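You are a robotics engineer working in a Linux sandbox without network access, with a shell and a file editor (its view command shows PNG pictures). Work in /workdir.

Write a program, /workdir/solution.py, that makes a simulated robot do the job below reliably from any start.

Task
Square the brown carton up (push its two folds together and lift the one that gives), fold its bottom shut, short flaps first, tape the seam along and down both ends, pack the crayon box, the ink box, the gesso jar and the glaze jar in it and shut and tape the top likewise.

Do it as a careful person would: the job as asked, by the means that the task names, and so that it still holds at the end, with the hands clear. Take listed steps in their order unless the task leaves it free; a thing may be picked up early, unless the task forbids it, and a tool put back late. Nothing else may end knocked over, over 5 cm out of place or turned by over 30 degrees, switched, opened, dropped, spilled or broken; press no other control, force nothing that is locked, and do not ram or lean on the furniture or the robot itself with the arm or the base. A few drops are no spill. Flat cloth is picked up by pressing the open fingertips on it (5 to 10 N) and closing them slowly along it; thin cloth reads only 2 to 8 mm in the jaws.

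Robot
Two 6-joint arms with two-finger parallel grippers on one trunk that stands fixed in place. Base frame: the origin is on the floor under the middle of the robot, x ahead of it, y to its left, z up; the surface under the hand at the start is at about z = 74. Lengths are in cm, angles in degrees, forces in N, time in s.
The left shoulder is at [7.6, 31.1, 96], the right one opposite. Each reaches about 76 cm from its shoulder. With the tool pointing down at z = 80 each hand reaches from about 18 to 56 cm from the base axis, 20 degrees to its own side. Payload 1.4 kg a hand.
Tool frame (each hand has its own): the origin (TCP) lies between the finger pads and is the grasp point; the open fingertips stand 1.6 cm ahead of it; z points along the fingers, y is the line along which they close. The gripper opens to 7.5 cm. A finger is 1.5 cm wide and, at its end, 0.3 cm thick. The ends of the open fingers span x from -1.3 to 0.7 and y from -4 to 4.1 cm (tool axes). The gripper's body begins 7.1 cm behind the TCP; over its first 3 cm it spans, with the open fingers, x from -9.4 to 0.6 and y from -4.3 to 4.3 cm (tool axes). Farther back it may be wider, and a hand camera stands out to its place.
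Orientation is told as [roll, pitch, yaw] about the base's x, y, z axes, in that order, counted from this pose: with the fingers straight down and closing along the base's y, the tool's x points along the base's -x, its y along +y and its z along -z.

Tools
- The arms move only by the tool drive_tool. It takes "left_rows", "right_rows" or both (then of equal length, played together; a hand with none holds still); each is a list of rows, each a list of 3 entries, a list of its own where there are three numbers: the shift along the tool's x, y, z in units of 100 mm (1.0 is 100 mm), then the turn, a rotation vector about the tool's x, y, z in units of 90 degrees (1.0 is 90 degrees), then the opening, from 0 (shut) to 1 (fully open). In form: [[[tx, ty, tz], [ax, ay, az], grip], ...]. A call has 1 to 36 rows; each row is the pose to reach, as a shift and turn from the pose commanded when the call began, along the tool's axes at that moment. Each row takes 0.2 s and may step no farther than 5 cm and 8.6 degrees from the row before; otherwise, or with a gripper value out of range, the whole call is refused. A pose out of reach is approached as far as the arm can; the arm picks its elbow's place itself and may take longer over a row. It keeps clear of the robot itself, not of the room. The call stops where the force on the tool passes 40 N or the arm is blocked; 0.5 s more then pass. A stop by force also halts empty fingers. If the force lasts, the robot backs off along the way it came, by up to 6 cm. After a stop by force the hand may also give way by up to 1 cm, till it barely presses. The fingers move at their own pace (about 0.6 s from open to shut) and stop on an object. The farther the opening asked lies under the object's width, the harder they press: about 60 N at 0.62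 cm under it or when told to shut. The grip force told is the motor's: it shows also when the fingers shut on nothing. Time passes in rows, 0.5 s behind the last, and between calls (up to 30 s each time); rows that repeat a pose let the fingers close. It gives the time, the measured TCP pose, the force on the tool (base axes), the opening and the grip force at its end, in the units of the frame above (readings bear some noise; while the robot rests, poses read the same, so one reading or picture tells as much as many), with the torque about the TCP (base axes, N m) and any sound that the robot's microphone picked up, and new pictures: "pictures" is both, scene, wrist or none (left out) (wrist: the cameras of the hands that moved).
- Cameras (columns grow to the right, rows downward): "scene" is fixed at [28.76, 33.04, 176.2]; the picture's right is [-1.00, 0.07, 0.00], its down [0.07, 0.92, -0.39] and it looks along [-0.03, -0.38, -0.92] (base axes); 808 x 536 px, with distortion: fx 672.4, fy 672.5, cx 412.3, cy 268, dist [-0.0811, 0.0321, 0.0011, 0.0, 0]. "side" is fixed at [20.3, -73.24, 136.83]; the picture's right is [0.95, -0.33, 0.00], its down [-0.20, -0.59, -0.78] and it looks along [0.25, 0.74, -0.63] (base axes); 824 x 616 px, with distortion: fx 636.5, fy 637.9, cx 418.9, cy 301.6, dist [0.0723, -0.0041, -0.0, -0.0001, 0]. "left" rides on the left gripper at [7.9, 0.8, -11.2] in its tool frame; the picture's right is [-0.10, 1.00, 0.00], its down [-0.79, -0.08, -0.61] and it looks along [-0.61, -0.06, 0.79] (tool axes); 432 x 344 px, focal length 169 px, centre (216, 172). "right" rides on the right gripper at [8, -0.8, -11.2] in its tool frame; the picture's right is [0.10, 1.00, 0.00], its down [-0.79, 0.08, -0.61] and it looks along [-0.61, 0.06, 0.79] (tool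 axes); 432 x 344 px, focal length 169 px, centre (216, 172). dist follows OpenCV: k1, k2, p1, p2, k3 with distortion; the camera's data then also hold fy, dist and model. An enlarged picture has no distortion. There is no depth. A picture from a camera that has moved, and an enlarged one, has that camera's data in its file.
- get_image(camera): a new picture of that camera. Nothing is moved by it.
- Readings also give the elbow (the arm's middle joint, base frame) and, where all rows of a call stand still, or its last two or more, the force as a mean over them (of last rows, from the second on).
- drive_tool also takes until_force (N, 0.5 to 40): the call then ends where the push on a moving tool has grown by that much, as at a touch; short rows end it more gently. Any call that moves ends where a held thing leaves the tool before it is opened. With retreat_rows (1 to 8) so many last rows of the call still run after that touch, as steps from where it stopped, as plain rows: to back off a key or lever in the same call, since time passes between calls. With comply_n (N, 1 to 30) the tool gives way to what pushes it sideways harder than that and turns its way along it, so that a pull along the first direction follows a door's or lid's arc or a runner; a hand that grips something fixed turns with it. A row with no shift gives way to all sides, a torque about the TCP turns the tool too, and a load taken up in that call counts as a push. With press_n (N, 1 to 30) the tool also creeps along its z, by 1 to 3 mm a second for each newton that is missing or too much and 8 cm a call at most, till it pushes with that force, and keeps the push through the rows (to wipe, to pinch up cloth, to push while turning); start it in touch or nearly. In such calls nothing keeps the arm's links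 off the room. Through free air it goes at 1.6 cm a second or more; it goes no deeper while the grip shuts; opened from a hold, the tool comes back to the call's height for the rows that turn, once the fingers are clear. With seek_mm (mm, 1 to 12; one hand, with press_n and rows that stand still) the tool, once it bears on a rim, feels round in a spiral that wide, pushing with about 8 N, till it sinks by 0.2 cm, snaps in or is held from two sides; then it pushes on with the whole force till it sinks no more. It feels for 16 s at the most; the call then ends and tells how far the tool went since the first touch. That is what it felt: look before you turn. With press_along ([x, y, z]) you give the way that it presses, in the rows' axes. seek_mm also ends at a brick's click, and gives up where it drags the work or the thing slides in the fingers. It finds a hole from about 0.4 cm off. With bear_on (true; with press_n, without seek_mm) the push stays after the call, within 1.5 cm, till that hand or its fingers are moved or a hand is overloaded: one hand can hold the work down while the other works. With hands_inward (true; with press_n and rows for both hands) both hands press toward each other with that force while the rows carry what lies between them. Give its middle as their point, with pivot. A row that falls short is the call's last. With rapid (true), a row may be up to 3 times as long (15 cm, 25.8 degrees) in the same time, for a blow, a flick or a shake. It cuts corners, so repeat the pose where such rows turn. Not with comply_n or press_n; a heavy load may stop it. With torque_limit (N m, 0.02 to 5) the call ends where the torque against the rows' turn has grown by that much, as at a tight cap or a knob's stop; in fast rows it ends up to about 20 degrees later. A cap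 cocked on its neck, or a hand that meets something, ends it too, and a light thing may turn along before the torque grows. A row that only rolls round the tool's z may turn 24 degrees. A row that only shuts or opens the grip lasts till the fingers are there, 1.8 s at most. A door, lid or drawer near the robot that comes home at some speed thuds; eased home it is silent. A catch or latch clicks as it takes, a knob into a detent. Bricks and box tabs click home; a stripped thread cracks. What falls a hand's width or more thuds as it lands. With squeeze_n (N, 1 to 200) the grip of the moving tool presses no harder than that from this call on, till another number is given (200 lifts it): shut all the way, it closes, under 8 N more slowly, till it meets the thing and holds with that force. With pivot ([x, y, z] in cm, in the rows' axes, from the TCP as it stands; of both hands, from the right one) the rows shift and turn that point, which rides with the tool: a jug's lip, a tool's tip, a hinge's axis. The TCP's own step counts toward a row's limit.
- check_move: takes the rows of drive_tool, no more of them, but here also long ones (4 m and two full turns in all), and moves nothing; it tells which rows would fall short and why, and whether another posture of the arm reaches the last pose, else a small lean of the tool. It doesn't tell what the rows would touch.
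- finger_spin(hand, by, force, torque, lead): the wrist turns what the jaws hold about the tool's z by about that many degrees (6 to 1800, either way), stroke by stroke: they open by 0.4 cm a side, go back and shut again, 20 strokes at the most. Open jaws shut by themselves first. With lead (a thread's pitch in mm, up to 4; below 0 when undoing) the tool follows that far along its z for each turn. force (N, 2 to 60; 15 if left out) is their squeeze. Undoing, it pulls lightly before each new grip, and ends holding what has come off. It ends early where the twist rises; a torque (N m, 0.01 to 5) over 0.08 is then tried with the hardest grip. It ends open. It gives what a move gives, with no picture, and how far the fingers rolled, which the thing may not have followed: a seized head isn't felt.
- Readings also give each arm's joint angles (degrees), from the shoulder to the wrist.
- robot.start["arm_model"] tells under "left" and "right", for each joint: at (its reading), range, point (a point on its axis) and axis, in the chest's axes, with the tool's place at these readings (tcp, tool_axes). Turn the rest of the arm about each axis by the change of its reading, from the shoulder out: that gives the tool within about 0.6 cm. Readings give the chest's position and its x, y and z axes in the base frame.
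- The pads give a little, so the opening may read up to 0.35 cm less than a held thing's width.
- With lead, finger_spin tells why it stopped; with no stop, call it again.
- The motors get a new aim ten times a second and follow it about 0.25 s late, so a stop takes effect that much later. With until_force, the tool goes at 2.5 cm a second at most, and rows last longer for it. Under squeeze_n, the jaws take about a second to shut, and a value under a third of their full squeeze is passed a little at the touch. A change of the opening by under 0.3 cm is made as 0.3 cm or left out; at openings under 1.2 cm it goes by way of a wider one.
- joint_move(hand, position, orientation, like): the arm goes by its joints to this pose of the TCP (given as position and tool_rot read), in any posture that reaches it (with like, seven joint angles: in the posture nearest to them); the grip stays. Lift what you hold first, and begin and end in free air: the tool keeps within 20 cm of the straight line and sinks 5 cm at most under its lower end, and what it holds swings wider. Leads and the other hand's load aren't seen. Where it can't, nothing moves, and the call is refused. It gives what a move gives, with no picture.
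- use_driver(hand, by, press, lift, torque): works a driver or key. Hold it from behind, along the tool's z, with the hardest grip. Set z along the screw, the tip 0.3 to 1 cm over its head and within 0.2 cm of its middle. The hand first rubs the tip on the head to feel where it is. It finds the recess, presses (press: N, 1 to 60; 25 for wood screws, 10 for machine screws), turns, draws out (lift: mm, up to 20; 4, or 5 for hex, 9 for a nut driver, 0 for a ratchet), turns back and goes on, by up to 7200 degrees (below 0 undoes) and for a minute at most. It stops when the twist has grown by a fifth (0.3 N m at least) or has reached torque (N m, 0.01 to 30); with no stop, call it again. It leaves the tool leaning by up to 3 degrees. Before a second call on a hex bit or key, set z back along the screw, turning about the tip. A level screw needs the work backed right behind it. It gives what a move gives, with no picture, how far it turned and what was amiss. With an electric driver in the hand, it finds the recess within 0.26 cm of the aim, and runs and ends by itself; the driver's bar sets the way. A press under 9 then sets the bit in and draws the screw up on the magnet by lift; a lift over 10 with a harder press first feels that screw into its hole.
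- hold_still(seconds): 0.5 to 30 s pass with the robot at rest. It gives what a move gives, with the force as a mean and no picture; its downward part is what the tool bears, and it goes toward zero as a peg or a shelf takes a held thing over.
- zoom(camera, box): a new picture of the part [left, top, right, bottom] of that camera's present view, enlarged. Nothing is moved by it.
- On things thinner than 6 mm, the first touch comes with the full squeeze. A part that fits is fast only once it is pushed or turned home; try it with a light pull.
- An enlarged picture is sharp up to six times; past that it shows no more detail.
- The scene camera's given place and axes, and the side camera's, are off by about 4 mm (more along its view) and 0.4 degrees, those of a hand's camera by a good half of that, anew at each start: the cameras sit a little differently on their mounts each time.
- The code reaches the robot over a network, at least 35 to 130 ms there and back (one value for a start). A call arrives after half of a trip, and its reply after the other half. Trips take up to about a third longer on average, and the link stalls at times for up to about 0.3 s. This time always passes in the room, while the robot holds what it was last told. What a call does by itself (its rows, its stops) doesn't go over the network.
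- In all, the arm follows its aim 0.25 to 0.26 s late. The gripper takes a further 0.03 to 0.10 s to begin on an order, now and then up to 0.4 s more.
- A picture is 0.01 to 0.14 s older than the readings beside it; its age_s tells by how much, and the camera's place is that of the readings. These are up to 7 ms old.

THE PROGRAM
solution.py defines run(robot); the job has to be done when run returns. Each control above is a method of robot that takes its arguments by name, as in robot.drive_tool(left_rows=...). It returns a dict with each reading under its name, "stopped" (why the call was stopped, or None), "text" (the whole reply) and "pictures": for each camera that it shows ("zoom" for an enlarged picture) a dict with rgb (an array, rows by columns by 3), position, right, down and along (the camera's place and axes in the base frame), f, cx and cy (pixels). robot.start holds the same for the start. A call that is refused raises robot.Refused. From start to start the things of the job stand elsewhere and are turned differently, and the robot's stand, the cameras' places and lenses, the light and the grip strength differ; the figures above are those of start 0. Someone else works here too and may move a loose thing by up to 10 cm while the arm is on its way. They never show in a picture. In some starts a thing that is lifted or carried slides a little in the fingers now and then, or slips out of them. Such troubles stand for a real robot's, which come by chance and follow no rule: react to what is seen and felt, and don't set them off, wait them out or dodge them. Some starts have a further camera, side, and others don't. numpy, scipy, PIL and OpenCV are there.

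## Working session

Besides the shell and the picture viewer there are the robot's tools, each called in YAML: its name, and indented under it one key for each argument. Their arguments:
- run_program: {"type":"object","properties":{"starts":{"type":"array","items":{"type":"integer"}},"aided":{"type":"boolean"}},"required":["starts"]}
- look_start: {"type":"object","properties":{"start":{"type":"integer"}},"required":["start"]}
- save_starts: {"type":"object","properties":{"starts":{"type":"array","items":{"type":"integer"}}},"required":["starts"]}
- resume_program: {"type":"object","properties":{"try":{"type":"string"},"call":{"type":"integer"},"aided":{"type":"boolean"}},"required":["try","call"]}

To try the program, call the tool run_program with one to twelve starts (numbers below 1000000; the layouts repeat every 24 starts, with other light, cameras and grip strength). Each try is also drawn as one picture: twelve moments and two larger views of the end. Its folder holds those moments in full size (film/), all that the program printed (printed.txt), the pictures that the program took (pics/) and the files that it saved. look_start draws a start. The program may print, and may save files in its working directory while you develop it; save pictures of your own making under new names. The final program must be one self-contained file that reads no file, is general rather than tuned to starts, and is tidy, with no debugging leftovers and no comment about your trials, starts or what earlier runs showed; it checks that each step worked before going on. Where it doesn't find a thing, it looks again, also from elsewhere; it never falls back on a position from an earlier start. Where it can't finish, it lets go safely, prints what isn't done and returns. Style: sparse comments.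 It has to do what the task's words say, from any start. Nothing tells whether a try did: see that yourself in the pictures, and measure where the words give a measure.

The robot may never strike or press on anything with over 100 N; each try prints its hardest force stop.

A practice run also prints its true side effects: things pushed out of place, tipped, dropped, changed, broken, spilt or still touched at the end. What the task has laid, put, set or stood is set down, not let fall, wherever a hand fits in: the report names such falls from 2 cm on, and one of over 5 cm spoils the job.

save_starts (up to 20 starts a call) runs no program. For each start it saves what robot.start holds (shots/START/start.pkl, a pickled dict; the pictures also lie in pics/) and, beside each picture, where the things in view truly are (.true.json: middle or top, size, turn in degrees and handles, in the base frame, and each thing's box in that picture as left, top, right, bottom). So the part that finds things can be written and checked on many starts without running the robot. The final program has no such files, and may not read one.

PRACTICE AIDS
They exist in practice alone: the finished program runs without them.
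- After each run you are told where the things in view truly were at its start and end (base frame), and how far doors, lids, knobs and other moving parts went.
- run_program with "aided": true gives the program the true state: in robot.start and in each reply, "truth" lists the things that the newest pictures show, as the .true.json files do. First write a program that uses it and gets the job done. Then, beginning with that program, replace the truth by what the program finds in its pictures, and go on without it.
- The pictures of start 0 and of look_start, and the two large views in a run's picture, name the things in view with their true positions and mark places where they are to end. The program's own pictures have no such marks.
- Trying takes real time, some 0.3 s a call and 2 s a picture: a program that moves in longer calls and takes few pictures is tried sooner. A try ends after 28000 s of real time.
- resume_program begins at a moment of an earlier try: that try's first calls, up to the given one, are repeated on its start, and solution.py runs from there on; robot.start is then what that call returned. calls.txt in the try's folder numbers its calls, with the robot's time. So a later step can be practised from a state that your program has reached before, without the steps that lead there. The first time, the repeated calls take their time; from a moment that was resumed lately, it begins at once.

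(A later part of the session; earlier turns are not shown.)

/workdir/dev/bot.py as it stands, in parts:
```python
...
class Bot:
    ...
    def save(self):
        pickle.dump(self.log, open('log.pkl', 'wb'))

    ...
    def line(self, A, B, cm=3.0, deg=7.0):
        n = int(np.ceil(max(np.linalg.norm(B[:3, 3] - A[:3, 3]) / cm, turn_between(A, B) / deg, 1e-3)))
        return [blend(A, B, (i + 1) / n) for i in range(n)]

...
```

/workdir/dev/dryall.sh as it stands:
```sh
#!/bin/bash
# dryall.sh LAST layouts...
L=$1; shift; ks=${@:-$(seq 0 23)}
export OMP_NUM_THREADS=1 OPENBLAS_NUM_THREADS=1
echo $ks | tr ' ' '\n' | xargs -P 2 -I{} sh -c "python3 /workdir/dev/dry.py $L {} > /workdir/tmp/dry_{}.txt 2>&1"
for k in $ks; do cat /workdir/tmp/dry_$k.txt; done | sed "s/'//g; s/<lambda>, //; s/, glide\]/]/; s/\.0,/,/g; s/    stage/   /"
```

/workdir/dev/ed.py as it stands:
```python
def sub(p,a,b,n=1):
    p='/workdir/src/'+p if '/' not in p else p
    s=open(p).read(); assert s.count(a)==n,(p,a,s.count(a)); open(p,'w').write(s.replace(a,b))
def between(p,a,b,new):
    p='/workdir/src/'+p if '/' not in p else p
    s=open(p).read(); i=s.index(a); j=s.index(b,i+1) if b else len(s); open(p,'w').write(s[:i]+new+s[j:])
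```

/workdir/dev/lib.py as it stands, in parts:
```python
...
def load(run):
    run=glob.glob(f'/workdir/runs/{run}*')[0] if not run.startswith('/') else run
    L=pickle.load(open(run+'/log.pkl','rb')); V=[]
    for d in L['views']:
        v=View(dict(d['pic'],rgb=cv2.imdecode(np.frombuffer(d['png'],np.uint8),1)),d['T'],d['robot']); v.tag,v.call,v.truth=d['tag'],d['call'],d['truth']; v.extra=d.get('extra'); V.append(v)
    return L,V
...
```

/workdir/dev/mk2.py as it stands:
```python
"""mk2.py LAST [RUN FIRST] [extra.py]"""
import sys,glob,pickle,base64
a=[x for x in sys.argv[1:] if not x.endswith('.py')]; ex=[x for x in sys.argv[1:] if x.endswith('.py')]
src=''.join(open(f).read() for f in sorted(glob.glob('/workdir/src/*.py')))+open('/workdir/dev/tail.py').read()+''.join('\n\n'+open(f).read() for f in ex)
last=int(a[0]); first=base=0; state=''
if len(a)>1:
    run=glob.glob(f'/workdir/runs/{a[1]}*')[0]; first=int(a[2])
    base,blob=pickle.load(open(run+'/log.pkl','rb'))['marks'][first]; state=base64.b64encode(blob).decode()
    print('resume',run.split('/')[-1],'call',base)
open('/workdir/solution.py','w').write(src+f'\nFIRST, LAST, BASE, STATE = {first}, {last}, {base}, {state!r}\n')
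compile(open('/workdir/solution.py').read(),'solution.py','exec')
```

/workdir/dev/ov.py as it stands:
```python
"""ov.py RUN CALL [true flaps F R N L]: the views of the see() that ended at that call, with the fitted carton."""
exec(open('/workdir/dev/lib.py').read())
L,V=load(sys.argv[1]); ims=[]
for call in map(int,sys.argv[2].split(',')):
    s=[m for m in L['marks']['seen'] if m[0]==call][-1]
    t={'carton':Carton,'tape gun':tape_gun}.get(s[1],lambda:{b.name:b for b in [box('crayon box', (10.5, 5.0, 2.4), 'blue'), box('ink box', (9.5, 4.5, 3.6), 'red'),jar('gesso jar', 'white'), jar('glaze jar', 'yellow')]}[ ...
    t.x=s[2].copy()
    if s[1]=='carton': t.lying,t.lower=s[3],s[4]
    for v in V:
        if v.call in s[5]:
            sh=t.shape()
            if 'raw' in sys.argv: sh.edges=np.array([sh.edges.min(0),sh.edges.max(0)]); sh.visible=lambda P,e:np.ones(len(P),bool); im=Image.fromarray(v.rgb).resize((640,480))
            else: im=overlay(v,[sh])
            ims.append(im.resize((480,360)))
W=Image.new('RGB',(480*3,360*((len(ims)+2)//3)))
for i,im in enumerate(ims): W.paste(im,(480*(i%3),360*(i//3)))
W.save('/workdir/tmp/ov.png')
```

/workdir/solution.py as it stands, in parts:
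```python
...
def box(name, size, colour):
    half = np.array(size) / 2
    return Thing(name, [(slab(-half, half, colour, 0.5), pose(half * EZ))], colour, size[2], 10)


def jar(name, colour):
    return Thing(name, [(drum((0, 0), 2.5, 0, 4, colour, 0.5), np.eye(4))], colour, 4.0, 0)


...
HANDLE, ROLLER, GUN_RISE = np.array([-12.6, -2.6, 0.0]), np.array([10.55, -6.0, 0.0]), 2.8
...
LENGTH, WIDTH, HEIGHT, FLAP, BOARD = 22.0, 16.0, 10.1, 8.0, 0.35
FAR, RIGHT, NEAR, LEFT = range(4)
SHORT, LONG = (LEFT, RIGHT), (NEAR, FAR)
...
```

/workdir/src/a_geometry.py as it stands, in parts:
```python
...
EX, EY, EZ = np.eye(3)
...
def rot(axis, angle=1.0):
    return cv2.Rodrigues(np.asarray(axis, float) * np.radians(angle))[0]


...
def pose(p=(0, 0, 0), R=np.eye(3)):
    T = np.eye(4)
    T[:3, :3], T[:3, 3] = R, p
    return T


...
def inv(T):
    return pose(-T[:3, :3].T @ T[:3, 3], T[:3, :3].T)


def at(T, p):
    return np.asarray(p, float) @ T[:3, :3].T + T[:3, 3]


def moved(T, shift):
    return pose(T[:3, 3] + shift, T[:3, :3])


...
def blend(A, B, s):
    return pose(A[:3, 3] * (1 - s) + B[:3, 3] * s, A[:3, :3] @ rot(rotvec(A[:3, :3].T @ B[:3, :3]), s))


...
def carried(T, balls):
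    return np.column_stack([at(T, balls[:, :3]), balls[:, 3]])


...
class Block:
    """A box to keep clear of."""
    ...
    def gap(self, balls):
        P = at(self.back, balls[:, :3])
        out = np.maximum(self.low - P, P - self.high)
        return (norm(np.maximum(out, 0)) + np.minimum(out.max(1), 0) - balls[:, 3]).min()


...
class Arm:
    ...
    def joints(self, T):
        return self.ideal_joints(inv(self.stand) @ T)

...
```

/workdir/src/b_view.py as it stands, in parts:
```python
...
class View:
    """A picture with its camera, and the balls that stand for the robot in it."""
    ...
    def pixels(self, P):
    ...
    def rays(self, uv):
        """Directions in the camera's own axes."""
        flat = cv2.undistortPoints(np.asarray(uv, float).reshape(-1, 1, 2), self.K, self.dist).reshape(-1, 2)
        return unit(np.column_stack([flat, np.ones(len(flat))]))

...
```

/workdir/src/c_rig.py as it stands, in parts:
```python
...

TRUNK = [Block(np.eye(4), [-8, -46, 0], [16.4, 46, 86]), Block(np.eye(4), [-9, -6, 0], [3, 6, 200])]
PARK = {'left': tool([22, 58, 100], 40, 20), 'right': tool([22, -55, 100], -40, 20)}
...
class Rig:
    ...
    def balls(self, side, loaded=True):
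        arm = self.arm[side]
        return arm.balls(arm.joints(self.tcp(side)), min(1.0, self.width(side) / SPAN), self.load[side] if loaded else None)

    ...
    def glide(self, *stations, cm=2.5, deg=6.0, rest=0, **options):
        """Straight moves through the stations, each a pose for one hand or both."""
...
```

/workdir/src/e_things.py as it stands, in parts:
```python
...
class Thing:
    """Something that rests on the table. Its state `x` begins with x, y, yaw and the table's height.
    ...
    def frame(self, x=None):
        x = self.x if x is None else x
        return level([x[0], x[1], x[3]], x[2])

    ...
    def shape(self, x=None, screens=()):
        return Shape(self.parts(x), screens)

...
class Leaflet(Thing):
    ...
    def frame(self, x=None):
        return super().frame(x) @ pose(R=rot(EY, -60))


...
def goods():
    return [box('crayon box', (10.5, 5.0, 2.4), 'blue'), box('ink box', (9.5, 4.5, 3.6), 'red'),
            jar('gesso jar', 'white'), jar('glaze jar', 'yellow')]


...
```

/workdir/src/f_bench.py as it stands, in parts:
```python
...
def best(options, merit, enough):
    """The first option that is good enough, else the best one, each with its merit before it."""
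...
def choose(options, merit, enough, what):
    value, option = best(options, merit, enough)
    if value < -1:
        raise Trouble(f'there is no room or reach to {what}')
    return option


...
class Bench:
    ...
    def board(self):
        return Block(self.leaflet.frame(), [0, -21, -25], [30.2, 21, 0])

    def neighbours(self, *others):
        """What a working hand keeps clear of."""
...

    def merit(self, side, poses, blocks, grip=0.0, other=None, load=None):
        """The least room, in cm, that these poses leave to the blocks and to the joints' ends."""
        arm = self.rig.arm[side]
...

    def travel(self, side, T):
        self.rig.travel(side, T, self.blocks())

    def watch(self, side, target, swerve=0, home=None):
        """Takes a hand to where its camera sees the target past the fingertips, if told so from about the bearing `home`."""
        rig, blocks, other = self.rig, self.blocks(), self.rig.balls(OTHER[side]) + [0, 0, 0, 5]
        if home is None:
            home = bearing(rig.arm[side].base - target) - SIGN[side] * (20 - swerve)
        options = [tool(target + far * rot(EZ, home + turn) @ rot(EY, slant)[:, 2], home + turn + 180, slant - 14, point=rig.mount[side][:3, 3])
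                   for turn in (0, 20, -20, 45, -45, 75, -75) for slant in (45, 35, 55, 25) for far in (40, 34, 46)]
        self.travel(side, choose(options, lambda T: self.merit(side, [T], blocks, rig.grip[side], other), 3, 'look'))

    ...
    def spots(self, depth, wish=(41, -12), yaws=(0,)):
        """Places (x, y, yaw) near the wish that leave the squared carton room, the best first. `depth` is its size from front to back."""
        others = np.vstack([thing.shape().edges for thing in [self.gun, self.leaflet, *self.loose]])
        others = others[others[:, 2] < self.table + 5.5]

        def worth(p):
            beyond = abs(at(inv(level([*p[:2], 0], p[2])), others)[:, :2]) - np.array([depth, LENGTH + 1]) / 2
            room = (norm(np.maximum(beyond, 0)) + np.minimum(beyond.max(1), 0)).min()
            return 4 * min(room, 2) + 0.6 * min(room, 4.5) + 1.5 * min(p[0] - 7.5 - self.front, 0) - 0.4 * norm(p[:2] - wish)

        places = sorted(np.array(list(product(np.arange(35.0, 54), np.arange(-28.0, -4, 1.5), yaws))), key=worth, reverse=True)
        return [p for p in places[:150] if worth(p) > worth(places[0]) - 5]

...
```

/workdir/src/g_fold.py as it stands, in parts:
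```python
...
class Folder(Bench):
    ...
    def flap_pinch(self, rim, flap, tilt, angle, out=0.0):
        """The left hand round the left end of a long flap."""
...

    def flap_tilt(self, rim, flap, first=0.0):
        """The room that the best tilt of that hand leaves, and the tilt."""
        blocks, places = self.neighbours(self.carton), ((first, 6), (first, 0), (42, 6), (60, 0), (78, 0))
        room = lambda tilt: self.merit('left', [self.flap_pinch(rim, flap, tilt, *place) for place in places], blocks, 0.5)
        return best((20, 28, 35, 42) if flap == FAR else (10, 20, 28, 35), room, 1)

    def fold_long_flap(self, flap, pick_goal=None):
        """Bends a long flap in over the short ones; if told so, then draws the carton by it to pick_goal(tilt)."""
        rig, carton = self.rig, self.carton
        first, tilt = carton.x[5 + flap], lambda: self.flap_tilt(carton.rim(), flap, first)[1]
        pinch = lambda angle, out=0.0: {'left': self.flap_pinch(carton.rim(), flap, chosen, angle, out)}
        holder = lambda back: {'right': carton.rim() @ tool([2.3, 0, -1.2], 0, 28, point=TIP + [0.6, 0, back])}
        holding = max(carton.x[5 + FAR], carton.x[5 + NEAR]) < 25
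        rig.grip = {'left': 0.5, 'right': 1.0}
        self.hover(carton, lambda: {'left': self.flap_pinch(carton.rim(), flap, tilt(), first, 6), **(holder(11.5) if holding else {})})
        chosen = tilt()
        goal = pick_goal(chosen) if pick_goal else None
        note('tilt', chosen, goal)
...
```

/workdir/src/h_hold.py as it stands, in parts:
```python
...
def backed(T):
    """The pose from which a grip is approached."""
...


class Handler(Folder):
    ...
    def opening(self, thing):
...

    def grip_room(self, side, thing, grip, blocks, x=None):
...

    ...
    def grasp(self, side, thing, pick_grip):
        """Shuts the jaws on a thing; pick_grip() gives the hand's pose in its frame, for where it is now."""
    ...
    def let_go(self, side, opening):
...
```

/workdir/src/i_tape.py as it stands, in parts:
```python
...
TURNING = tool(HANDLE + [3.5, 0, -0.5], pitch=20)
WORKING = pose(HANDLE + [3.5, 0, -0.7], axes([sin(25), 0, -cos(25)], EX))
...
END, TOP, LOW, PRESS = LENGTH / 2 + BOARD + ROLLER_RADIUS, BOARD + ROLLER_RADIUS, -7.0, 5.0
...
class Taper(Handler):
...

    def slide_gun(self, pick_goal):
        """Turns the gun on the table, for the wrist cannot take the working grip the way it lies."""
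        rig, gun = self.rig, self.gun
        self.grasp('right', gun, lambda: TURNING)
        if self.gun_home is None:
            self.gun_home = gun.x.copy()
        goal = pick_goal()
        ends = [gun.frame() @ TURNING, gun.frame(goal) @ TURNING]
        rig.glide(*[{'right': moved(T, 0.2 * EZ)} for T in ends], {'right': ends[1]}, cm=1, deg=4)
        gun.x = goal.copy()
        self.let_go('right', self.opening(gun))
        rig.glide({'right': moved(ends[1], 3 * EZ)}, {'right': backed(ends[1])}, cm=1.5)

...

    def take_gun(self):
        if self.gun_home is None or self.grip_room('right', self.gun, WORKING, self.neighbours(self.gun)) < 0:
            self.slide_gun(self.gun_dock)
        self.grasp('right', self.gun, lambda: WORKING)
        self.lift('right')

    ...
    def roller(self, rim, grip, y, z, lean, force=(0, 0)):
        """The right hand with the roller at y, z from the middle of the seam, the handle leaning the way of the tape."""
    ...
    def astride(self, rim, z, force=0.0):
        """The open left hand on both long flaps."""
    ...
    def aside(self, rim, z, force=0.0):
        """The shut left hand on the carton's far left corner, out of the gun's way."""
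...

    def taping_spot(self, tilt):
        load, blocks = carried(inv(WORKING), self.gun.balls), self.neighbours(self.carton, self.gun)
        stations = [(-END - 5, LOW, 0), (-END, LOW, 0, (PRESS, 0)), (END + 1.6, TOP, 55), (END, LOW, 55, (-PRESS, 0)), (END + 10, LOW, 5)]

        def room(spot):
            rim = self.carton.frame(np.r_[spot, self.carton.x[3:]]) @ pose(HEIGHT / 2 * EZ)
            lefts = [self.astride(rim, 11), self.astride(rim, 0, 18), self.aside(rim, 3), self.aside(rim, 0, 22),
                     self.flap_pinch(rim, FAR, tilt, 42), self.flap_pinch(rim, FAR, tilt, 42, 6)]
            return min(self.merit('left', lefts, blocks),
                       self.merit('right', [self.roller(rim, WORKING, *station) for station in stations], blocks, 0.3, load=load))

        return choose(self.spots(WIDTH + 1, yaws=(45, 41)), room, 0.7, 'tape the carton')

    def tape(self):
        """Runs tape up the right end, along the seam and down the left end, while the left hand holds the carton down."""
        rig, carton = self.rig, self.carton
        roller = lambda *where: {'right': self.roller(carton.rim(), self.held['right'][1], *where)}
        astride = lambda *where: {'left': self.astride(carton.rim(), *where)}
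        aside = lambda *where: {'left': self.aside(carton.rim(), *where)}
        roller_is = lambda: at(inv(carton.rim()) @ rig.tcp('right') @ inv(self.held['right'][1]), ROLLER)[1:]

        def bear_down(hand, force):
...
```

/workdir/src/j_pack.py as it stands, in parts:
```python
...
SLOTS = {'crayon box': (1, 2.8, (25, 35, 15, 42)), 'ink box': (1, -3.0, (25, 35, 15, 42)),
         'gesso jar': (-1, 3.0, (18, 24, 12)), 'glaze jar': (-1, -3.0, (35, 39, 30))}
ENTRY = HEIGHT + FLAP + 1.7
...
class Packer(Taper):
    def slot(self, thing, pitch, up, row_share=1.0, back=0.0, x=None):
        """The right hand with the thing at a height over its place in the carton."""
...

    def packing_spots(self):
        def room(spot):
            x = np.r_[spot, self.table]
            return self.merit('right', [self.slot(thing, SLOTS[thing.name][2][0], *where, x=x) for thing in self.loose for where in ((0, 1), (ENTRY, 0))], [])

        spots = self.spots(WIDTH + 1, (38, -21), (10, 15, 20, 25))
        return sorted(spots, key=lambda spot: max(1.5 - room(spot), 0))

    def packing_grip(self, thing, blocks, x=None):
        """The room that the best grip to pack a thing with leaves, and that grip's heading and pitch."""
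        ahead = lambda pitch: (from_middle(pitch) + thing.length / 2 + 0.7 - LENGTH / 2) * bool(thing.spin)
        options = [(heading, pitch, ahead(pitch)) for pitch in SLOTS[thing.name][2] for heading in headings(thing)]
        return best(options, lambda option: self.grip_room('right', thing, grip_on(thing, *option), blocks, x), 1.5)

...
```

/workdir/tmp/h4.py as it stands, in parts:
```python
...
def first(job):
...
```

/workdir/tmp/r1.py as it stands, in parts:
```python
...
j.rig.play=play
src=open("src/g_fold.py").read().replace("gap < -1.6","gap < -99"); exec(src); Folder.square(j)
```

```bash
cd /workdir && cat > tmp/s2.py <<'EOF'
exec(open('/workdir/dev/lib.py').read())
S=pickle.load(open('/workdir/shots/0/start.pkl','rb'))
for cam,pts in (('scene',[(627,286),(598,286),(656,286)]),):
    v=View(S['pictures'][cam])
    for p in pts:
        r=v.T[:3,:3]@v.rays([p])[0]; print(p,v.eye+r*(86-v.eye[2])/r[2])
v=View(S['pictures']['side']); im=Image.fromarray(v.rgb); d=ImageDraw.Draw(im)
for x,y in ((-9,-6),(3,-6),(3,6),(-9,6)):
    d.line([tuple(v.pixels(np.array([x,y,z]))) for z in (86,120)],fill=(255,0,255))
v2=View(S['pictures']['scene']); im2=Image.fromarray(v2.rgb); d=ImageDraw.Draw(im2)
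for x,y in ((-9,-6),(3,-6),(3,6),(-9,6)):
    d.line([tuple(v2.pixels(np.array([x,y,z]))) for z in (86,120)],fill=(255,0,255))
W=Image.new('RGB',(824+400,616)); W.paste(im,(0,0)); W.paste(im2.crop((408,0,808,536)),(824,0)); W.save('tmp/m.png')
EOF
python3 tmp/s2.py; python3 tmp/s1.py 0 1 25,15,0 37,40 -12,-18,-24,-30
```

```text
(627, 286) [-4.89  0.58 86.  ]
(598, 286) [-0.64  0.27 86.  ]
(656, 286) [-9.16  0.9  86.  ]
25 37 -12 | - - - - | - - -0.1trunk 0.2trunk - | arms 6.8 -1.5 leafc 4.4
25 37 -18 | - - - - | - - 0.3trunk 0.4trunk - | arms 6.8 0.6 leafc 4.4
25 37 -24 | - - 1.6J2 - | - - 0.7trunk 0.4trunk - | arms 6.8 1.8 leafc 4.4
25 37 -30 | - - -11.7J2 -9.9J2 | - - 1.1trunk 0.4trunk - | arms 6.8 1.8 leafc 4.5
25 40 -12 | - - - - | - - 1.3trunk 0.5trunk - | arms 6.8 -2.4 leafc 1.5
25 40 -18 | - - - - | - - 1.9trunk 0.5trunk - | arms 6.8 -1.2 leafc 1.6
25 40 -24 | - - -9.3J2 -7.5J2 | - - - 0.5trunk - | arms 6.8 -0.8 leafc 1.6
25 40 -30 | - - -18.2J2 -16.4J2 | - - - 0.5trunk - | arms 6.8 -1.0 leafc 1.6
15 37 -12 | - - -1.2J3 1.3J3 | - - - 0.6trunk - | arms 6.8 -5.9 leafc 5.7
15 37 -18 | - - -8.6J2 -6.8J2 | - - - 0.6trunk - | arms 6.8 -5.4 leafc 5.7
15 37 -24 | - - -16.4J2 -14.5J2 | - - - 0.6trunk - | arms 6.8 -4.1 leafc 5.7
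15 37 -30 | - - -25.9J2 -24.0J2 | - - - 0.6trunk - | arms 6.8 -2.2 leafc 5.8
15 40 -12 | - - -10.2J3 -8.1J2 | - - - - - | arms 6.8 -5.0 leafc 2.7
15 40 -18 | - - -15.9J2 -14.1J2 | - - - - - | arms 6.8 -5.4 leafc 2.8
15 40 -24 | - - -23.6J2 -21.8J2 | - - - - - | arms 6.8 -4.7 leafc 2.8
15 40 -30 | - - -33.1J2 -31.3J2 | - - - - - | arms 6.8 -3.0 leafc 2.9
0 37 -12 | - - -25.6J3 -22.9J3 | - - -29.6J3 -17.5J2 - | arms 6.8 -2.8 leafc 8.1
0 37 -18 | - - -31.7J3 -29.0J3 | - - -10.0J2 - - | arms 6.8 -7.0 leafc 8.1
0 37 -24 | - - -39.4J3 -37.1J2 | - - - - - | arms 6.8 -6.6 leafc 8.1
0 37 -30 | - - -50.1J2 -48.3J2 | - - - - - | arms 6.8 -4.2 leafc 8.2
0 40 -12 | - - -33.8J3 -31.2J3 | - - -27.1J2 -16.4J2 - | arms 6.8 -4.5 leafc 5.1
0 40 -18 | - - -40.1J3 -37.4J3 | - - -8.9J2 - - | arms 6.8 -7.2 leafc 5.1
0 40 -24 | - - -48.0J3 -45.3J3 | - - - - - | arms 6.8 -5.9 leafc 5.1
0 40 -30 | - - -58.2J2 -56.4J2 | - - - - - | arms 6.8 -3.8 leafc 5.2
```

View /workdir/tmp/m.png

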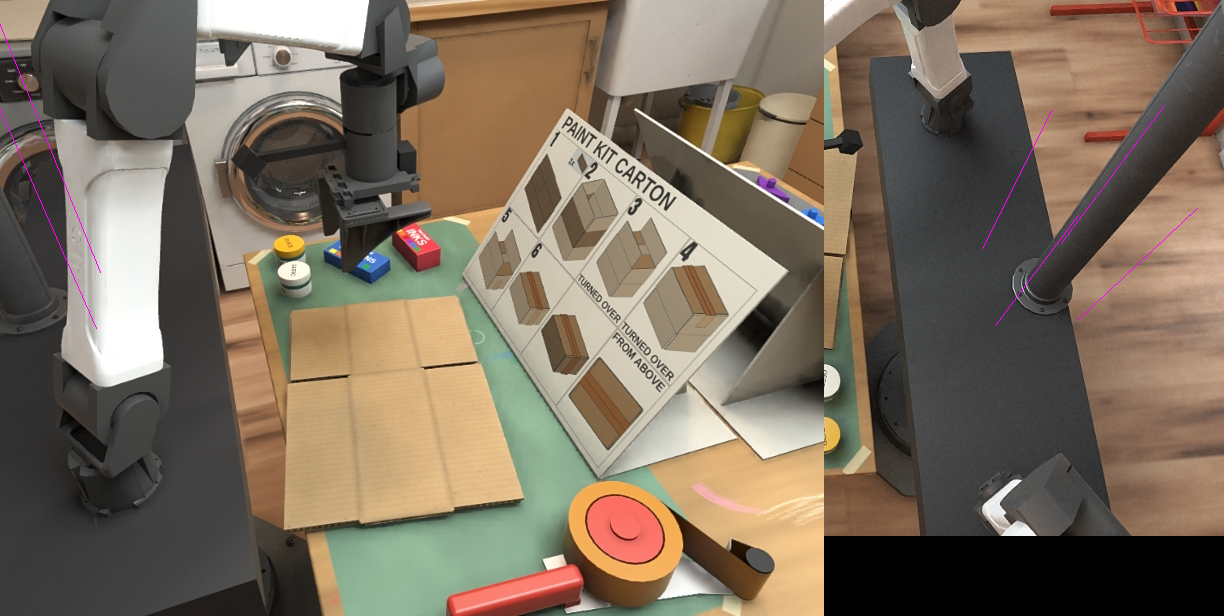

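```bash
cd /workdir && cat > tmp/e.py <<'EOF'
import sys; sys.path.insert(0,'/workdir/dev')
from ed import *
sub('c_rig.py','Block(np.eye(4), [-9, -6, 0], [3, 6, 200])','Block(np.eye(4), [-8, -3.5, 0], [-1.5, 3.5, 200])')
between('i_tape.py','    def taping_spot(','    def tape(','''    def taping_spot(self, tilt):
        load, blocks = carried(inv(WORKING), self.gun.balls), self.neighbours(self.carton, self.gun)
        stations = [(-END - 5, LOW, 0), (-END, LOW, 0, (PRESS, 0)), (END + 1.6, TOP, 55), (END, LOW, 55, (-PRESS, 0)), (END + 10, LOW, 5)]

        def room(spot):
            rim, left = self.carton.frame(np.r_[spot, self.carton.x[3:]]) @ pose(HEIGHT / 2 * EZ), self.rig.arm['left']
            lefts = [self.aside(rim, 0), self.aside(rim, 3), self.aside(rim, 0, 22), self.astride(rim, 11), self.astride(rim, 0, 18),
                     self.flap_pinch(rim, FAR, tilt, 42), self.flap_pinch(rim, FAR, tilt, 42, 6)]
            rights = [self.roller(rim, WORKING, *station) for station in stations]
            return min(self.merit('left', lefts, blocks), self.merit('right', rights, blocks, 0.3, left.balls(left.joints(lefts[0])), load))

        return choose(self.spots(WIDTH + 1, (41, -16), (45, 40, 35, 30)), room, 1, 'tape the carton')

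''')
sub('f_bench.py','''        self.travel(side, choose(options, lambda T: self.merit(side, [T], blocks, rig.grip[side], other), 3, 'look'))''',
'''        room, T = best(options, lambda T: self.merit(side, [T], blocks, rig.grip[side], other), 3)
        self.travel(side, T if room > 0 else PARK[side])''')
sub('f_bench.py','''places[:150] if worth(p)''','''places[:100 * len(yaws)] if worth(p)''')
EOF
python3 tmp/e.py; time dev/dryall.sh 18
```

```text
0 calls 299 time 752 cpu 14 [[40,-12,0],[37,-18,35],[38,-20,15],[36,-18,35]] l:ink
    6 leaflet 0.2 [take_gun, slide_gun]
    9 take the carton -0.2 [38, -20, 15]
    9 margin r 3.2 [[-21, 6, 172, -41, 25, -35.0], [turn]]
    16 trunk -0.1 
    17 carton -0.1 [tape, hover, travel, travel]
    18 leaflet -0.2 [slide_gun]
1 calls 312 time 784 cpu 10 [[41,-12,0],[41,-16,45],[41,-19,15],[45,-16,40]] l:cra l:ink
    1 gess -0.1 [square]
    1 tape 0.1 [square]
2 calls 312 time 778 cpu 9 [[46,-12,0],[46,-16,45],[44,-22,15],[46,-16,45]] l:cra l:ink
    1 tape 0.1 [square]
    17 carton -1.5 [tape, leave_carton]
3 calls 312 time 782 cpu 10 [[41,-12,0],[41,-16,45],[41,-18,20],[45,-14,40]] l:cra l:ink
4 calls 338 time 845 cpu 9 [[46,-12,0],[46,-16,45],[42,-19,20],[46,-16,40]] l:cra l:ink l:ges l:gla
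    6 leaflet 0.0 [take_gun, slide_gun]
    12 margin r 5.1 [[34, 31, 61, 83, 88, 92.0], [hover, travel, travel]]
    16 margin l 5.1 [[58, 50, 129, -83, 106, -78.0], [fold_long_flap]]
5 calls 299 time 751 cpu 10 [[41,-13,0],[40,-16,40],[38,-20,10],[43,-19,35]] l:gla
    1 tape -0.1 [square]
    2 margin r 5.4 [[-12, 41, 70, 83, 52, -27.0], [turn]]
    11 margin r 5.8 [[35, 70, 30, 49, 59, -41.0], [pack, lift]]
    13 margin r 6.0 [[19, 16, 88, 82, 125, 101.0], [pack]]
    16 margin l 2.9 [[58, 48, 132, -85, 95, -79.0], [fold_long_flap]]
6 calls 312 time 783 cpu 10 [[41,-12,0],[41,-16,45],[40,-19,25],[45,-14,40]] l:cra l:ink
    1 gess -0.6 [square]
    16 trunk 0.1 
7 calls 312 time 784 cpu 11 [[41,-14,0],[40,-16,40],[38,-20,10],[43,-19,35]] l:cra l:ink
    1 gess -0.6 [square]
    2 margin r 5.6 [[-11, 40, 69, 82, 59, -25.0], [turn]]
    16 margin l 2.7 [[58, 49, 132, -85, 95, -79.0], [fold_long_flap]]
8 calls 299 time 754 cpu 9 [[46,-19,0],[46,-22,45],[44,-24,10],[46,-16,45]] l:ink
    1 cray -0.2 [square]
    1 gess -0.5 [square]
    1 tape 0.1 [square]
    2 margin r 5.1 [[-16, 47, 56, 83, 57, -31.0], [turn]]
    6 margin l 2.4 [[36, 59, 26, 63, 49, -17.0], [tape, leave_carton]]
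    9 margin r 5.8 [[-23, 56, 55, 82, 50, -56.0], [turn]]
9 calls 312 time 780 cpu 9 [[42,-12,0],[42,-16,45],[42,-19,20],[45,-16,40]] l:cra l:ink
    1 gess -0.6 [square]
    1 tape -0.1 [square]
    9 margin r 5.4 [[-6, 9, 170, -58, 51, -16.0], [turn]]
    16 margin l 5.4 [[58, 49, 129, -83, 106, -78.0], [fold_long_flap]]
    17 carton -0.2 [tape, hover, travel, travel]
10 calls 325 time 813 cpu 10 [[42,-12,0],[42,-16,45],[42,-18,20],[45,-14,40]] l:cra l:ink l:ges
    1 tape -0.4 [square]
    9 margin r 5.4 [[-6, 10, 170, -59, 51, -16.0], [turn]]
11 calls 312 time 781 cpu 10 [[42,-14,0],[42,-16,45],[42,-20,15],[46,-16,40]] l:cra l:ink
    1 gess 0.2 [square]
    6 leaflet -0.5 [take_gun, slide_gun]
    18 leaflet -1.0 [slide_gun]
12 calls 299 time 756 cpu 10 [[42,-16,0],[41,-16,40],[38,-20,10],[44,-20,35]] l:ink
    16 margin l 2.8 [[58, 49, 132, -85, 95, -79.0], [fold_long_flap]]
13 calls 299 time 755 cpu 11 [[41,-12,0],[40,-16,40],[38,-20,10],[43,-19,35]] l:ink
    1 cray 0.3 [square]
    16 margin l 2.8 [[58, 49, 132, -85, 95, -79.0], [fold_long_flap]]
14 calls 312 time 782 cpu 10 [[46,-12,0],[46,-16,45],[42,-19,20],[46,-16,45]] l:cra l:ink
    1 tape -0.4 [square]
    16 margin l 5.5 [[58, 49, 129, -82, 106, -78.0], [fold_long_flap]]
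    17 carton -1.5 [tape, leave_carton]
15 calls 312 time 780 cpu 11 [[41,-12,0],[40,-16,40],[36,-19,25],[43,-16,40]] l:cra l:ink
    1 gess -0.3 [square]
    16 trunk -1.4 
16 calls 325 time 818 cpu 10 [[41,-12,0],[41,-16,45],[41,-19,20],[45,-14,40]] l:cra l:ink l:ges
    1 cray 0.2 [square]
17 calls 312 time 782 cpu 10 [[41,-13,0],[41,-16,45],[40,-20,15],[45,-16,40]] l:cra l:gla
    1 cray -0.2 [square]
    1 ink  -1.0 [square]
    1 tape 0.1 [square]
    2 margin r 5.5 [[-12, 41, 71, 83, 52, -27.0], [turn]]
    9 margin r 5.9 [[-19, 53, 62, 82, 53, -48.0], [turn]]
    16 margin l 5.2 [[59, 49, 129, -83, 101, -78.0], [fold_long_flap]]
18 calls 312 time 778 cpu 9 [[46,-12,0],[46,-16,45],[43,-20,15],[46,-16,45]] l:cra l:ink
    1 gess -0.2 [square]
    1 tape 0.1 [square]
    17 carton -1.5 [tape, leave_carton]
19 calls 286 time 723 cpu 9 [[41,-19,0],[41,-20,45],[41,-20,15],[45,-16,40]]
    1 tape 0.1 [square]
    9 margin r 5.8 [[-16, 53, 59, 82, 60, -48.0], [turn]]
20 calls 312 time 779 cpu 11 [[41,-12,0],[41,-16,40],[37,-19,25],[44,-16,40]] l:cra l:ink
    1 tape -0.4 [square]
    9 margin r 5.1 [[-15, 52, 64, 83, 54, -50.0], [turn]]
    16 trunk -1.3 
21 calls 312 time 782 cpu 10 [[46,-18,0],[46,-20,45],[44,-25,10],[46,-16,45]] l:cra l:ink
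    1 gess -1.4 [square]
    1 tape -0.4 [square]
    17 carton -0.1 [tape, hover, travel, travel]
22 calls 325 time 812 cpu 11 [[41,-12,0],[41,-16,45],[41,-19,20],[45,-14,40]] l:cra l:ink l:gla
    1 take the folds -0.0 [-4, 22, 35]
    1 gess -0.5 [square]
23 calls 312 time 787 cpu 10 [[40,-13,0],[41,-16,45],[39,-20,10],[45,-16,40]] l:cra l:ink
    1 gess -0.3 [square]
    1 tape -0.4 [square]
    13 margin r 5.8 [[18, 18, 86, 82, 125, 100.0], [hover, travel, travel]]
    16 margin l 3.8 [[57, 49, 131, -84, 94, -79.0], [fold_long_flap]]
real	2m11.191s
user	4m8.733s
sys	0m1.559s
```

```bash
cd /workdir && cat tmp/h1.py; cat > tmp/e.py <<'EOF'
import sys; sys.path.insert(0,'/workdir/dev')
from ed import *
sub('g_fold.py','''    def flap_tilt(self, rim, flap, first=0.0):
        """The room that the best tilt of that hand leaves, and the tilt."""
        blocks, places = self.neighbours(self.carton), ((first, 6), (first, 0), (42, 6), (60, 0), (78, 0))
''','''    def flap_tilt(self, rim, flap, blocks, first=0.0):
        """The room that the best tilt of that hand leaves, and the tilt."""
        places = (first, 6), (first, 0), (42, 6), (60, 0), (78, 0)
''')
sub('g_fold.py','self.flap_tilt(carton.rim(), flap, first)[1]','self.flap_tilt(carton.rim(), flap, self.neighbours(carton), first)[1]')
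between('j_pack.py','    def packing_spots(','    def packing_grip','''    def packing_spots(self):
        """Places where the right hand reaches into the carton and the left one its flaps, the best first."""
        def room(spot):
            x = np.r_[spot, self.table]
            rim = Thing.frame(self.carton, x) @ pose((HEIGHT + BOARD) * EZ)
            slots = [self.slot(thing, SLOTS[thing.name][2][0], *where, x=x) for thing in self.loose for where in ((0, 1), (ENTRY, 0))]
            return min(self.merit('right', slots, []), *(self.flap_tilt(rim, flap, [])[0] for flap in LONG))

        return sorted(self.spots(WIDTH + 1, (39, -21), (10, 15, 20)), key=lambda spot: max(1 - room(spot), 0))

''')
between('i_tape.py','    def slide_gun(','    def take_gun','''    def gun_way(self, goal):
        """The gun is drawn back before it turns, and turned before it is pushed home."""
        A, B = self.gun.frame() @ TURNING, self.gun.frame(goal) @ TURNING
        late = 2.0 if B[0, 3] < A[0, 3] else 0.5
        return [pose(blend(A, B, s)[:3, 3], blend(A, B, s ** late)[:3, :3]) for s in np.linspace(0, 1, 7)]

    def slide_gun(self, pick_goal):
        """Turns the gun on the table, for the wrist cannot take the working grip the way it lies."""
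        rig, gun = self.rig, self.gun
        self.grasp('right', gun, lambda: TURNING)
        if self.gun_home is None:
            self.gun_home = gun.x.copy()
        goal = pick_goal()
        way = self.gun_way(goal)
        rig.glide(*[{'right': moved(T, 0.2 * EZ)} for T in way], {'right': way[-1]}, cm=1, deg=4)
        gun.x = goal.copy()
        self.let_go('right', self.opening(gun))
        rig.glide({'right': moved(way[-1], 3 * EZ)}, {'right': backed(way[-1])}, cm=1.5)

    def gun_dock(self):
        gun, others = self.gun, [self.board()] + [thing.shape() for thing in self.loose]
        others.append(Block(self.carton.frame(), [-10, -13, -20], [10, 13, 20]))
        pivot = at(gun.frame(self.gun_home), TURNING[:3, 3])

        def dock(dx, dy, yaw):
            return np.array([*(pivot + [dx, dy, 0] - rot(EZ, yaw) @ TURNING[:3, 3])[:2], yaw, self.table])

        def room(x):
            swept = np.vstack([carried(T @ inv(TURNING), gun.balls) for T in self.gun_way(x)[2:]])
            return min(*(self.grip_room('right', gun, grip, others, x) for grip in (TURNING, WORKING)),
                       at(gun.frame(x), HANDLE)[0] - self.front - 2, *(block.gap(swept) - 0.5 for block in others))

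        docks = [dock(dx, dy, yaw) for dx in (-4, -7, -10, -13, -16, 0) for dy in (0, 3, -3) for yaw in (42, 48, 55, 62)]
        return choose(docks, room, 1.2, 'turn the tape gun')

''')
EOF
python3 tmp/e.py; time dev/dryall.sh 18 0 4 5 11 15 20
```

```text
_ach = Job.achieve
def ach(self, act, done, tries=3):
    if act == self.square: return _ach(self, act, done, tries)
    act(); x = self.carton.x.copy(); say('done', done()); self.carton.x[5:] = x[5:]
Job.achieve = ach
0 calls 299 time 760 cpu 15 [[40,-12,0],[37,-18,35],[40,-22,10],[36,-19,30]] l:ink
    9 take the carton 0.2 [40, -22, 10]
    9 margin r 3.2 [[-21, 6, 172, -41, 25, -35.0], [turn]]
4 calls 338 time 845 cpu 11 [[46,-12,0],[46,-16,45],[45,-20,15],[46,-16,40]] l:cra l:ink l:ges l:gla
    11 margin r 5.4 [[14, 30, 68, 83, 65, -91.0], [hover, travel, travel]]
    12 margin r 5.3 [[12, 30, 67, 83, 108, 87.0], [hover, travel, travel]]
    13 margin r 5.4 [[44, 27, 58, 69, 111, 113.0], [hover, travel, travel]]
    17 carton -0.2 [tape, hover, travel, travel]
5 calls 299 time 752 cpu 13 [[41,-13,0],[40,-16,40],[41,-20,10],[43,-19,35]] l:gla
    1 tape -0.1 [square]
    2 margin r 5.4 [[-12, 41, 70, 83, 52, -27.0], [turn]]
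    11 margin r 5.8 [[35, 70, 30, 49, 59, -41.0], [pack, lift]]
    13 margin r 4.9 [[17, 22, 80, 83, 125, 99.0], [hover, travel, travel]]
    14 margin r 5.4 [[15, 23, 79, 83, 120, 92.0], [hover, travel, travel]]
11 calls 312 time 783 cpu 11 [[42,-14,0],[42,-16,45],[42,-20,10],[46,-16,40]] l:cra l:ink
    1 gess 0.2 [square]
    13 margin r 5.6 [[17, 24, 78, 82, 125, 98.0], [hover, travel, travel]]
15 calls 312 time 782 cpu 13 [[41,-12,0],[40,-16,40],[42,-19,15],[43,-16,40]] l:cra l:ink
    1 gess -0.3 [square]
    9 margin r 5.8 [[-13, 55, 56, 82, 59, -46.0], [turn]]
20 calls 312 time 784 cpu 13 [[41,-12,0],[41,-16,40],[42,-19,15],[44,-16,40]] l:cra l:ink
    1 tape -0.4 [square]
    9 margin r 5.8 [[-13, 55, 56, 82, 59, -46.0], [turn]]
real	0m41.574s
user	1m18.168s
sys	0m0.458s
```

```bash
cd /workdir && python3 - <<'EOF'
import sys; sys.path.insert(0,'/workdir/dev')
from ed import *
sub('/workdir/dev/ov.py',"for b in [box('crayon box', (10.5, 5.0, 2.4), 'blue'), box('ink box', (9.5, 4.5, 3.6), 'red'),jar('gesso jar', 'white'), jar('glaze jar', 'yellow')]}","for b in goods()}")
EOF
python3 dev/mk2.py 18 tmp/h1.py
```

```text
(no output)
```

run_program:
  starts: [27,29]
  aided: true

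```text
start 27: the program ran to its end; ended at 698 s after 276 calls; force stops 0; side effects: none; picture: runs/055_start27/film.png
truly, at the start (base frame, cm): crayon box middle [48.5, 17.5, 75.2], turned -87.0 degrees; brown carton inside top [44.5, -3.5, 82.3], turned -90.0 degrees; ink box middle [63.5, 19.2, 75.8], turned -75.0 degrees; gesso jar middle [33.9, 15.5, 76.0], turned 64.0 degrees; glaze jar middle [37.8, 24.0, 76.0], turned -117.0 degrees; brown carton front bottom flap middle [39.9, -3.5, 74.2], turned to 0.0 degrees (shut 90.0, open 0.0); brown carton left bottom flap middle [40.3, -0.5, 74.8], turned to 0.0 degrees (shut 90.0, open 0.0); brown carton back bottom flap middle [39.9, -19.5, 75.1], turned to 0.0 degrees (shut 90.0, open 0.0); brown carton right bottom flap middle [40.2, -22.5, 74.5], turned to -0.0 degrees (shut 90.0, open 0.0); brown carton left wall middle [49.0, -0.5, 74.8], turned to 2.0 degrees (shut 90.0, open 0.0); brown carton back wall middle [49.0, -19.5, 75.1], turned to 178.0 degrees (shut 90.0, open 0.0); brown carton right wall middle [49.0, -22.5, 74.5], turned to 2.0 degrees (shut 90.0, open 0.0); brown carton left top flap middle [57.7, -0.5, 74.8], turned to 0.0 degrees (shut 90.0, open 0.0); brown carton front top flap middle [58.1, -3.5, 74.2], turned to 0.0 degrees (shut 90.0, open 0.0); brown carton back top flap middle [58.1, -19.5, 75.1], turned to 0.0 degrees (shut 90.0, open 0.0); brown carton right top flap middle [57.7, -22.5, 74.5], turned to -0.0 degrees (shut 90.0, open 0.0)
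truly, at the end (base frame, cm): brown carton middle [52.0, -15.2, 79.2], turned -75.0 degrees; crayon box middle [40.6, 1.7, 75.2], turned 65.0 degrees; brown carton inside top [44.1, -17.4, 74.8], turned -75.0 degrees; ink box middle [63.5, 19.2, 75.8], turned -75.0 degrees; gesso jar middle [33.9, 15.5, 76.0], turned 64.0 degrees; glaze jar middle [37.8, 24.0, 76.0], turned -117.0 degrees; brown carton left top flap middle [41.2, -6.7, 88.0], turned to 0.7 degrees (shut 90.0, open 0.0); brown carton front top flap middle [52.0, -15.2, 88.4], turned to 0.5 degrees (shut 90.0, open 0.0); brown carton back top flap middle [36.3, -19.6, 88.4], turned to 0.6 degrees (shut 90.0, open 0.0); brown carton left wall middle [41.2, -6.6, 79.2], turned to 89.7 degrees (shut 90.0, open 0.0); brown carton right top flap middle [47.1, -28.1, 88.0], turned to 1.1 degrees (shut 90.0, open 0.0); brown carton back wall middle [36.2, -19.6, 79.2], turned to 90.3 degrees (shut 90.0, open 0.0); brown carton left bottom flap middle [42.3, -10.6, 74.6], turned to 89.8 degrees (shut 90.0, open 0.0); brown carton front bottom flap middle [48.1, -16.3, 74.2], turned to 90.1 degrees (shut 90.0, open 0.0); brown carton back bottom flap middle [40.2, -18.6, 74.2], turned to 90.1 degrees (shut 90.0, open 0.0); brown carton right wall middle [47.1, -28.2, 79.2], turned to 89.7 degrees (shut 90.0, open 0.0)
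truly, parts that move: brown carton front bottom flap turns from 90 (shut) to 0 (open) degrees: 0 at the start, -1 to 90.3 on the way, 90.1 at the end; brown carton left bottom flap turns from 90 (shut) to 0 (open) degrees: 0 at the start, 0 to 123.9 on the way, 89.8 at the end; brown carton back bottom flap turns from 90 (shut) to 0 (open) degrees: 0 at the start, 0 to 90.3 on the way, 90.1 at the end; brown carton right bottom flap turns from 90 (shut) to 0 (open) degrees: -0 at the start, -0 to 118.4 on the way, 89.8 at the end; brown carton left wall turns from 90 (shut) to 0 (open) degrees: 2 at the start, 2 to 135 on the way, 89.7 at the end; brown carton back wall turns from 90 (shut) to 0 (open) degrees: 178 at the start, 45 to 178 on the way, 90.3 at the end; brown carton right wall turns from 90 (shut) to 0 (open) degrees: 2 at the start, 2 to 135 on the way, 89.7 at the end; brown carton left top flap turns from 90 (shut) to 0 (open) degrees: 0 at the start, 0 to 0.7 on the way, 0.7 at the end
FAILED 10 Trouble('a move was cut short: stopped in row 10 (right hand): the held thing left the tool; the commanded pose is now the measured one')

start 29: the program ran to its end; ended at 1218 s after 494 calls; force stops 0; side effects: none; picture: runs/055_start29/film.png
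truly, at the start (base frame, cm): brown carton middle [44.8, -12.9, 74.2], turned -94.0 degrees; crayon box middle [39.3, 12.2, 75.2], turned -84.0 degrees; brown carton inside top [40.4, -12.6, 82.3], turned -94.0 degrees; ink box middle [53.3, 8.0, 75.8], turned -96.0 degrees; gesso jar middle [31.4, 13.4, 76.0], turned -171.0 degrees; glaze jar middle [49.9, 17.7, 76.0], turned 16.0 degrees; brown carton left bottom flap middle [36.4, -9.2, 74.8], turned to 0.0 degrees (shut 90.0, open 0.0); brown carton front bottom flap middle [35.7, -12.2, 74.2], turned to 0.0 degrees (shut 90.0, open 0.0); brown carton left wall middle [45.1, -9.9, 74.8], turned to 2.0 degrees (shut 90.0, open 0.0); brown carton back bottom flap middle [34.5, -28.1, 75.1], turned to 0.0 degrees (shut 90.0, open 0.0); brown carton right bottom flap middle [34.6, -31.2, 74.5], turned to -0.0 degrees (shut 90.0, open 0.0); brown carton back wall middle [43.6, -28.9, 75.1], turned to 178.0 degrees (shut 90.0, open 0.0); brown carton left top flap middle [53.8, -10.6, 74.8], turned to 0.0 degrees (shut 90.0, open 0.0); brown carton right wall middle [43.4, -31.9, 74.5], turned to 2.0 degrees (shut 90.0, open 0.0); brown carton front top flap middle [53.9, -13.6, 74.2], turned to 0.0 degrees (shut 90.0, open 0.0); brown carton back top flap middle [52.7, -29.6, 75.1], turned to 0.0 degrees (shut 90.0, open 0.0)
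truly, at the end (base frame, cm): brown carton middle [46.9, -10.7, 79.2], turned -50.0 degrees; crayon box middle [40.4, -9.4, 75.9], turned -51.0 degrees; brown carton inside top [40.7, -16.0, 74.8], turned -50.0 degrees; ink box middle [35.1, -13.4, 76.5], turned 130.0 degrees; gesso jar middle [45.6, -16.8, 76.7], turned 101.0 degrees; glaze jar middle [42.5, -23.2, 76.7], turned -39.0 degrees; easel top rail middle [45.0, -59.5, 74.7], turned 0.0 degrees; red tape gun middle [45.3, -49.4, 76.9], turned -2.0 degrees; easel mast middle [45.4, -65.0, 74.6], turned -90.0 degrees; ledge peg middle [32.5, -79.0, 75.8], turned -90.0 degrees; easel upright middle [45.5, -70.0, 74.7], turned -90.0 degrees; easel upright middle [45.5, -75.0, 74.7], turned -90.0 degrees; ledge peg middle [32.5, -83.5, 75.8], turned -90.0 degrees; brown carton back wall middle [34.4, -21.3, 79.2], turned to 90.2 degrees (shut 90.0, open 0.0); brown carton back top flap middle [37.5, -18.7, 84.3], turned to 90.1 degrees (shut 90.0, open 0.0); brown carton right top flap middle [45.2, -21.5, 83.9], turned to 89.9 degrees (shut 90.0, open 0.0)
truly, parts that move: brown carton left bottom flap turns from 90 (shut) to 0 (open) degrees: 0 at the start, 0 to 121.7 on the way, 89.7 at the end; brown carton front bottom flap turns from 90 (shut) to 0 (open) degrees: 0 at the start, -1.6 to 90.3 on the way, 90 at the end; brown carton left wall turns from 90 (shut) to 0 (open) degrees: 2 at the start, 2 to 135 on the way, 89.8 at the end; brown carton back bottom flap turns from 90 (shut) to 0 (open) degrees: 0 at the start, -1.3 to 90.3 on the way, 90 at the end; brown carton right bottom flap turns from 90 (shut) to 0 (open) degrees: -0 at the start, -0 to 118.7 on the way, 89.7 at the end; brown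 carton back wall turns from 90 (shut) to 0 (open) degrees: 178 at the start, 45 to 178 on the way, 90.2 at the end; brown carton left top flap turns from 90 (shut) to 0 (open) degrees: 0 at the start, -2.8 to 115.7 on the way, 89.9 at the end; brown carton right wall turns from 90 (shut) to 0 (open) degrees: 2 at the start, 2 to 135 on the way, 89.8 at the end
ok 494 1217 1753
```

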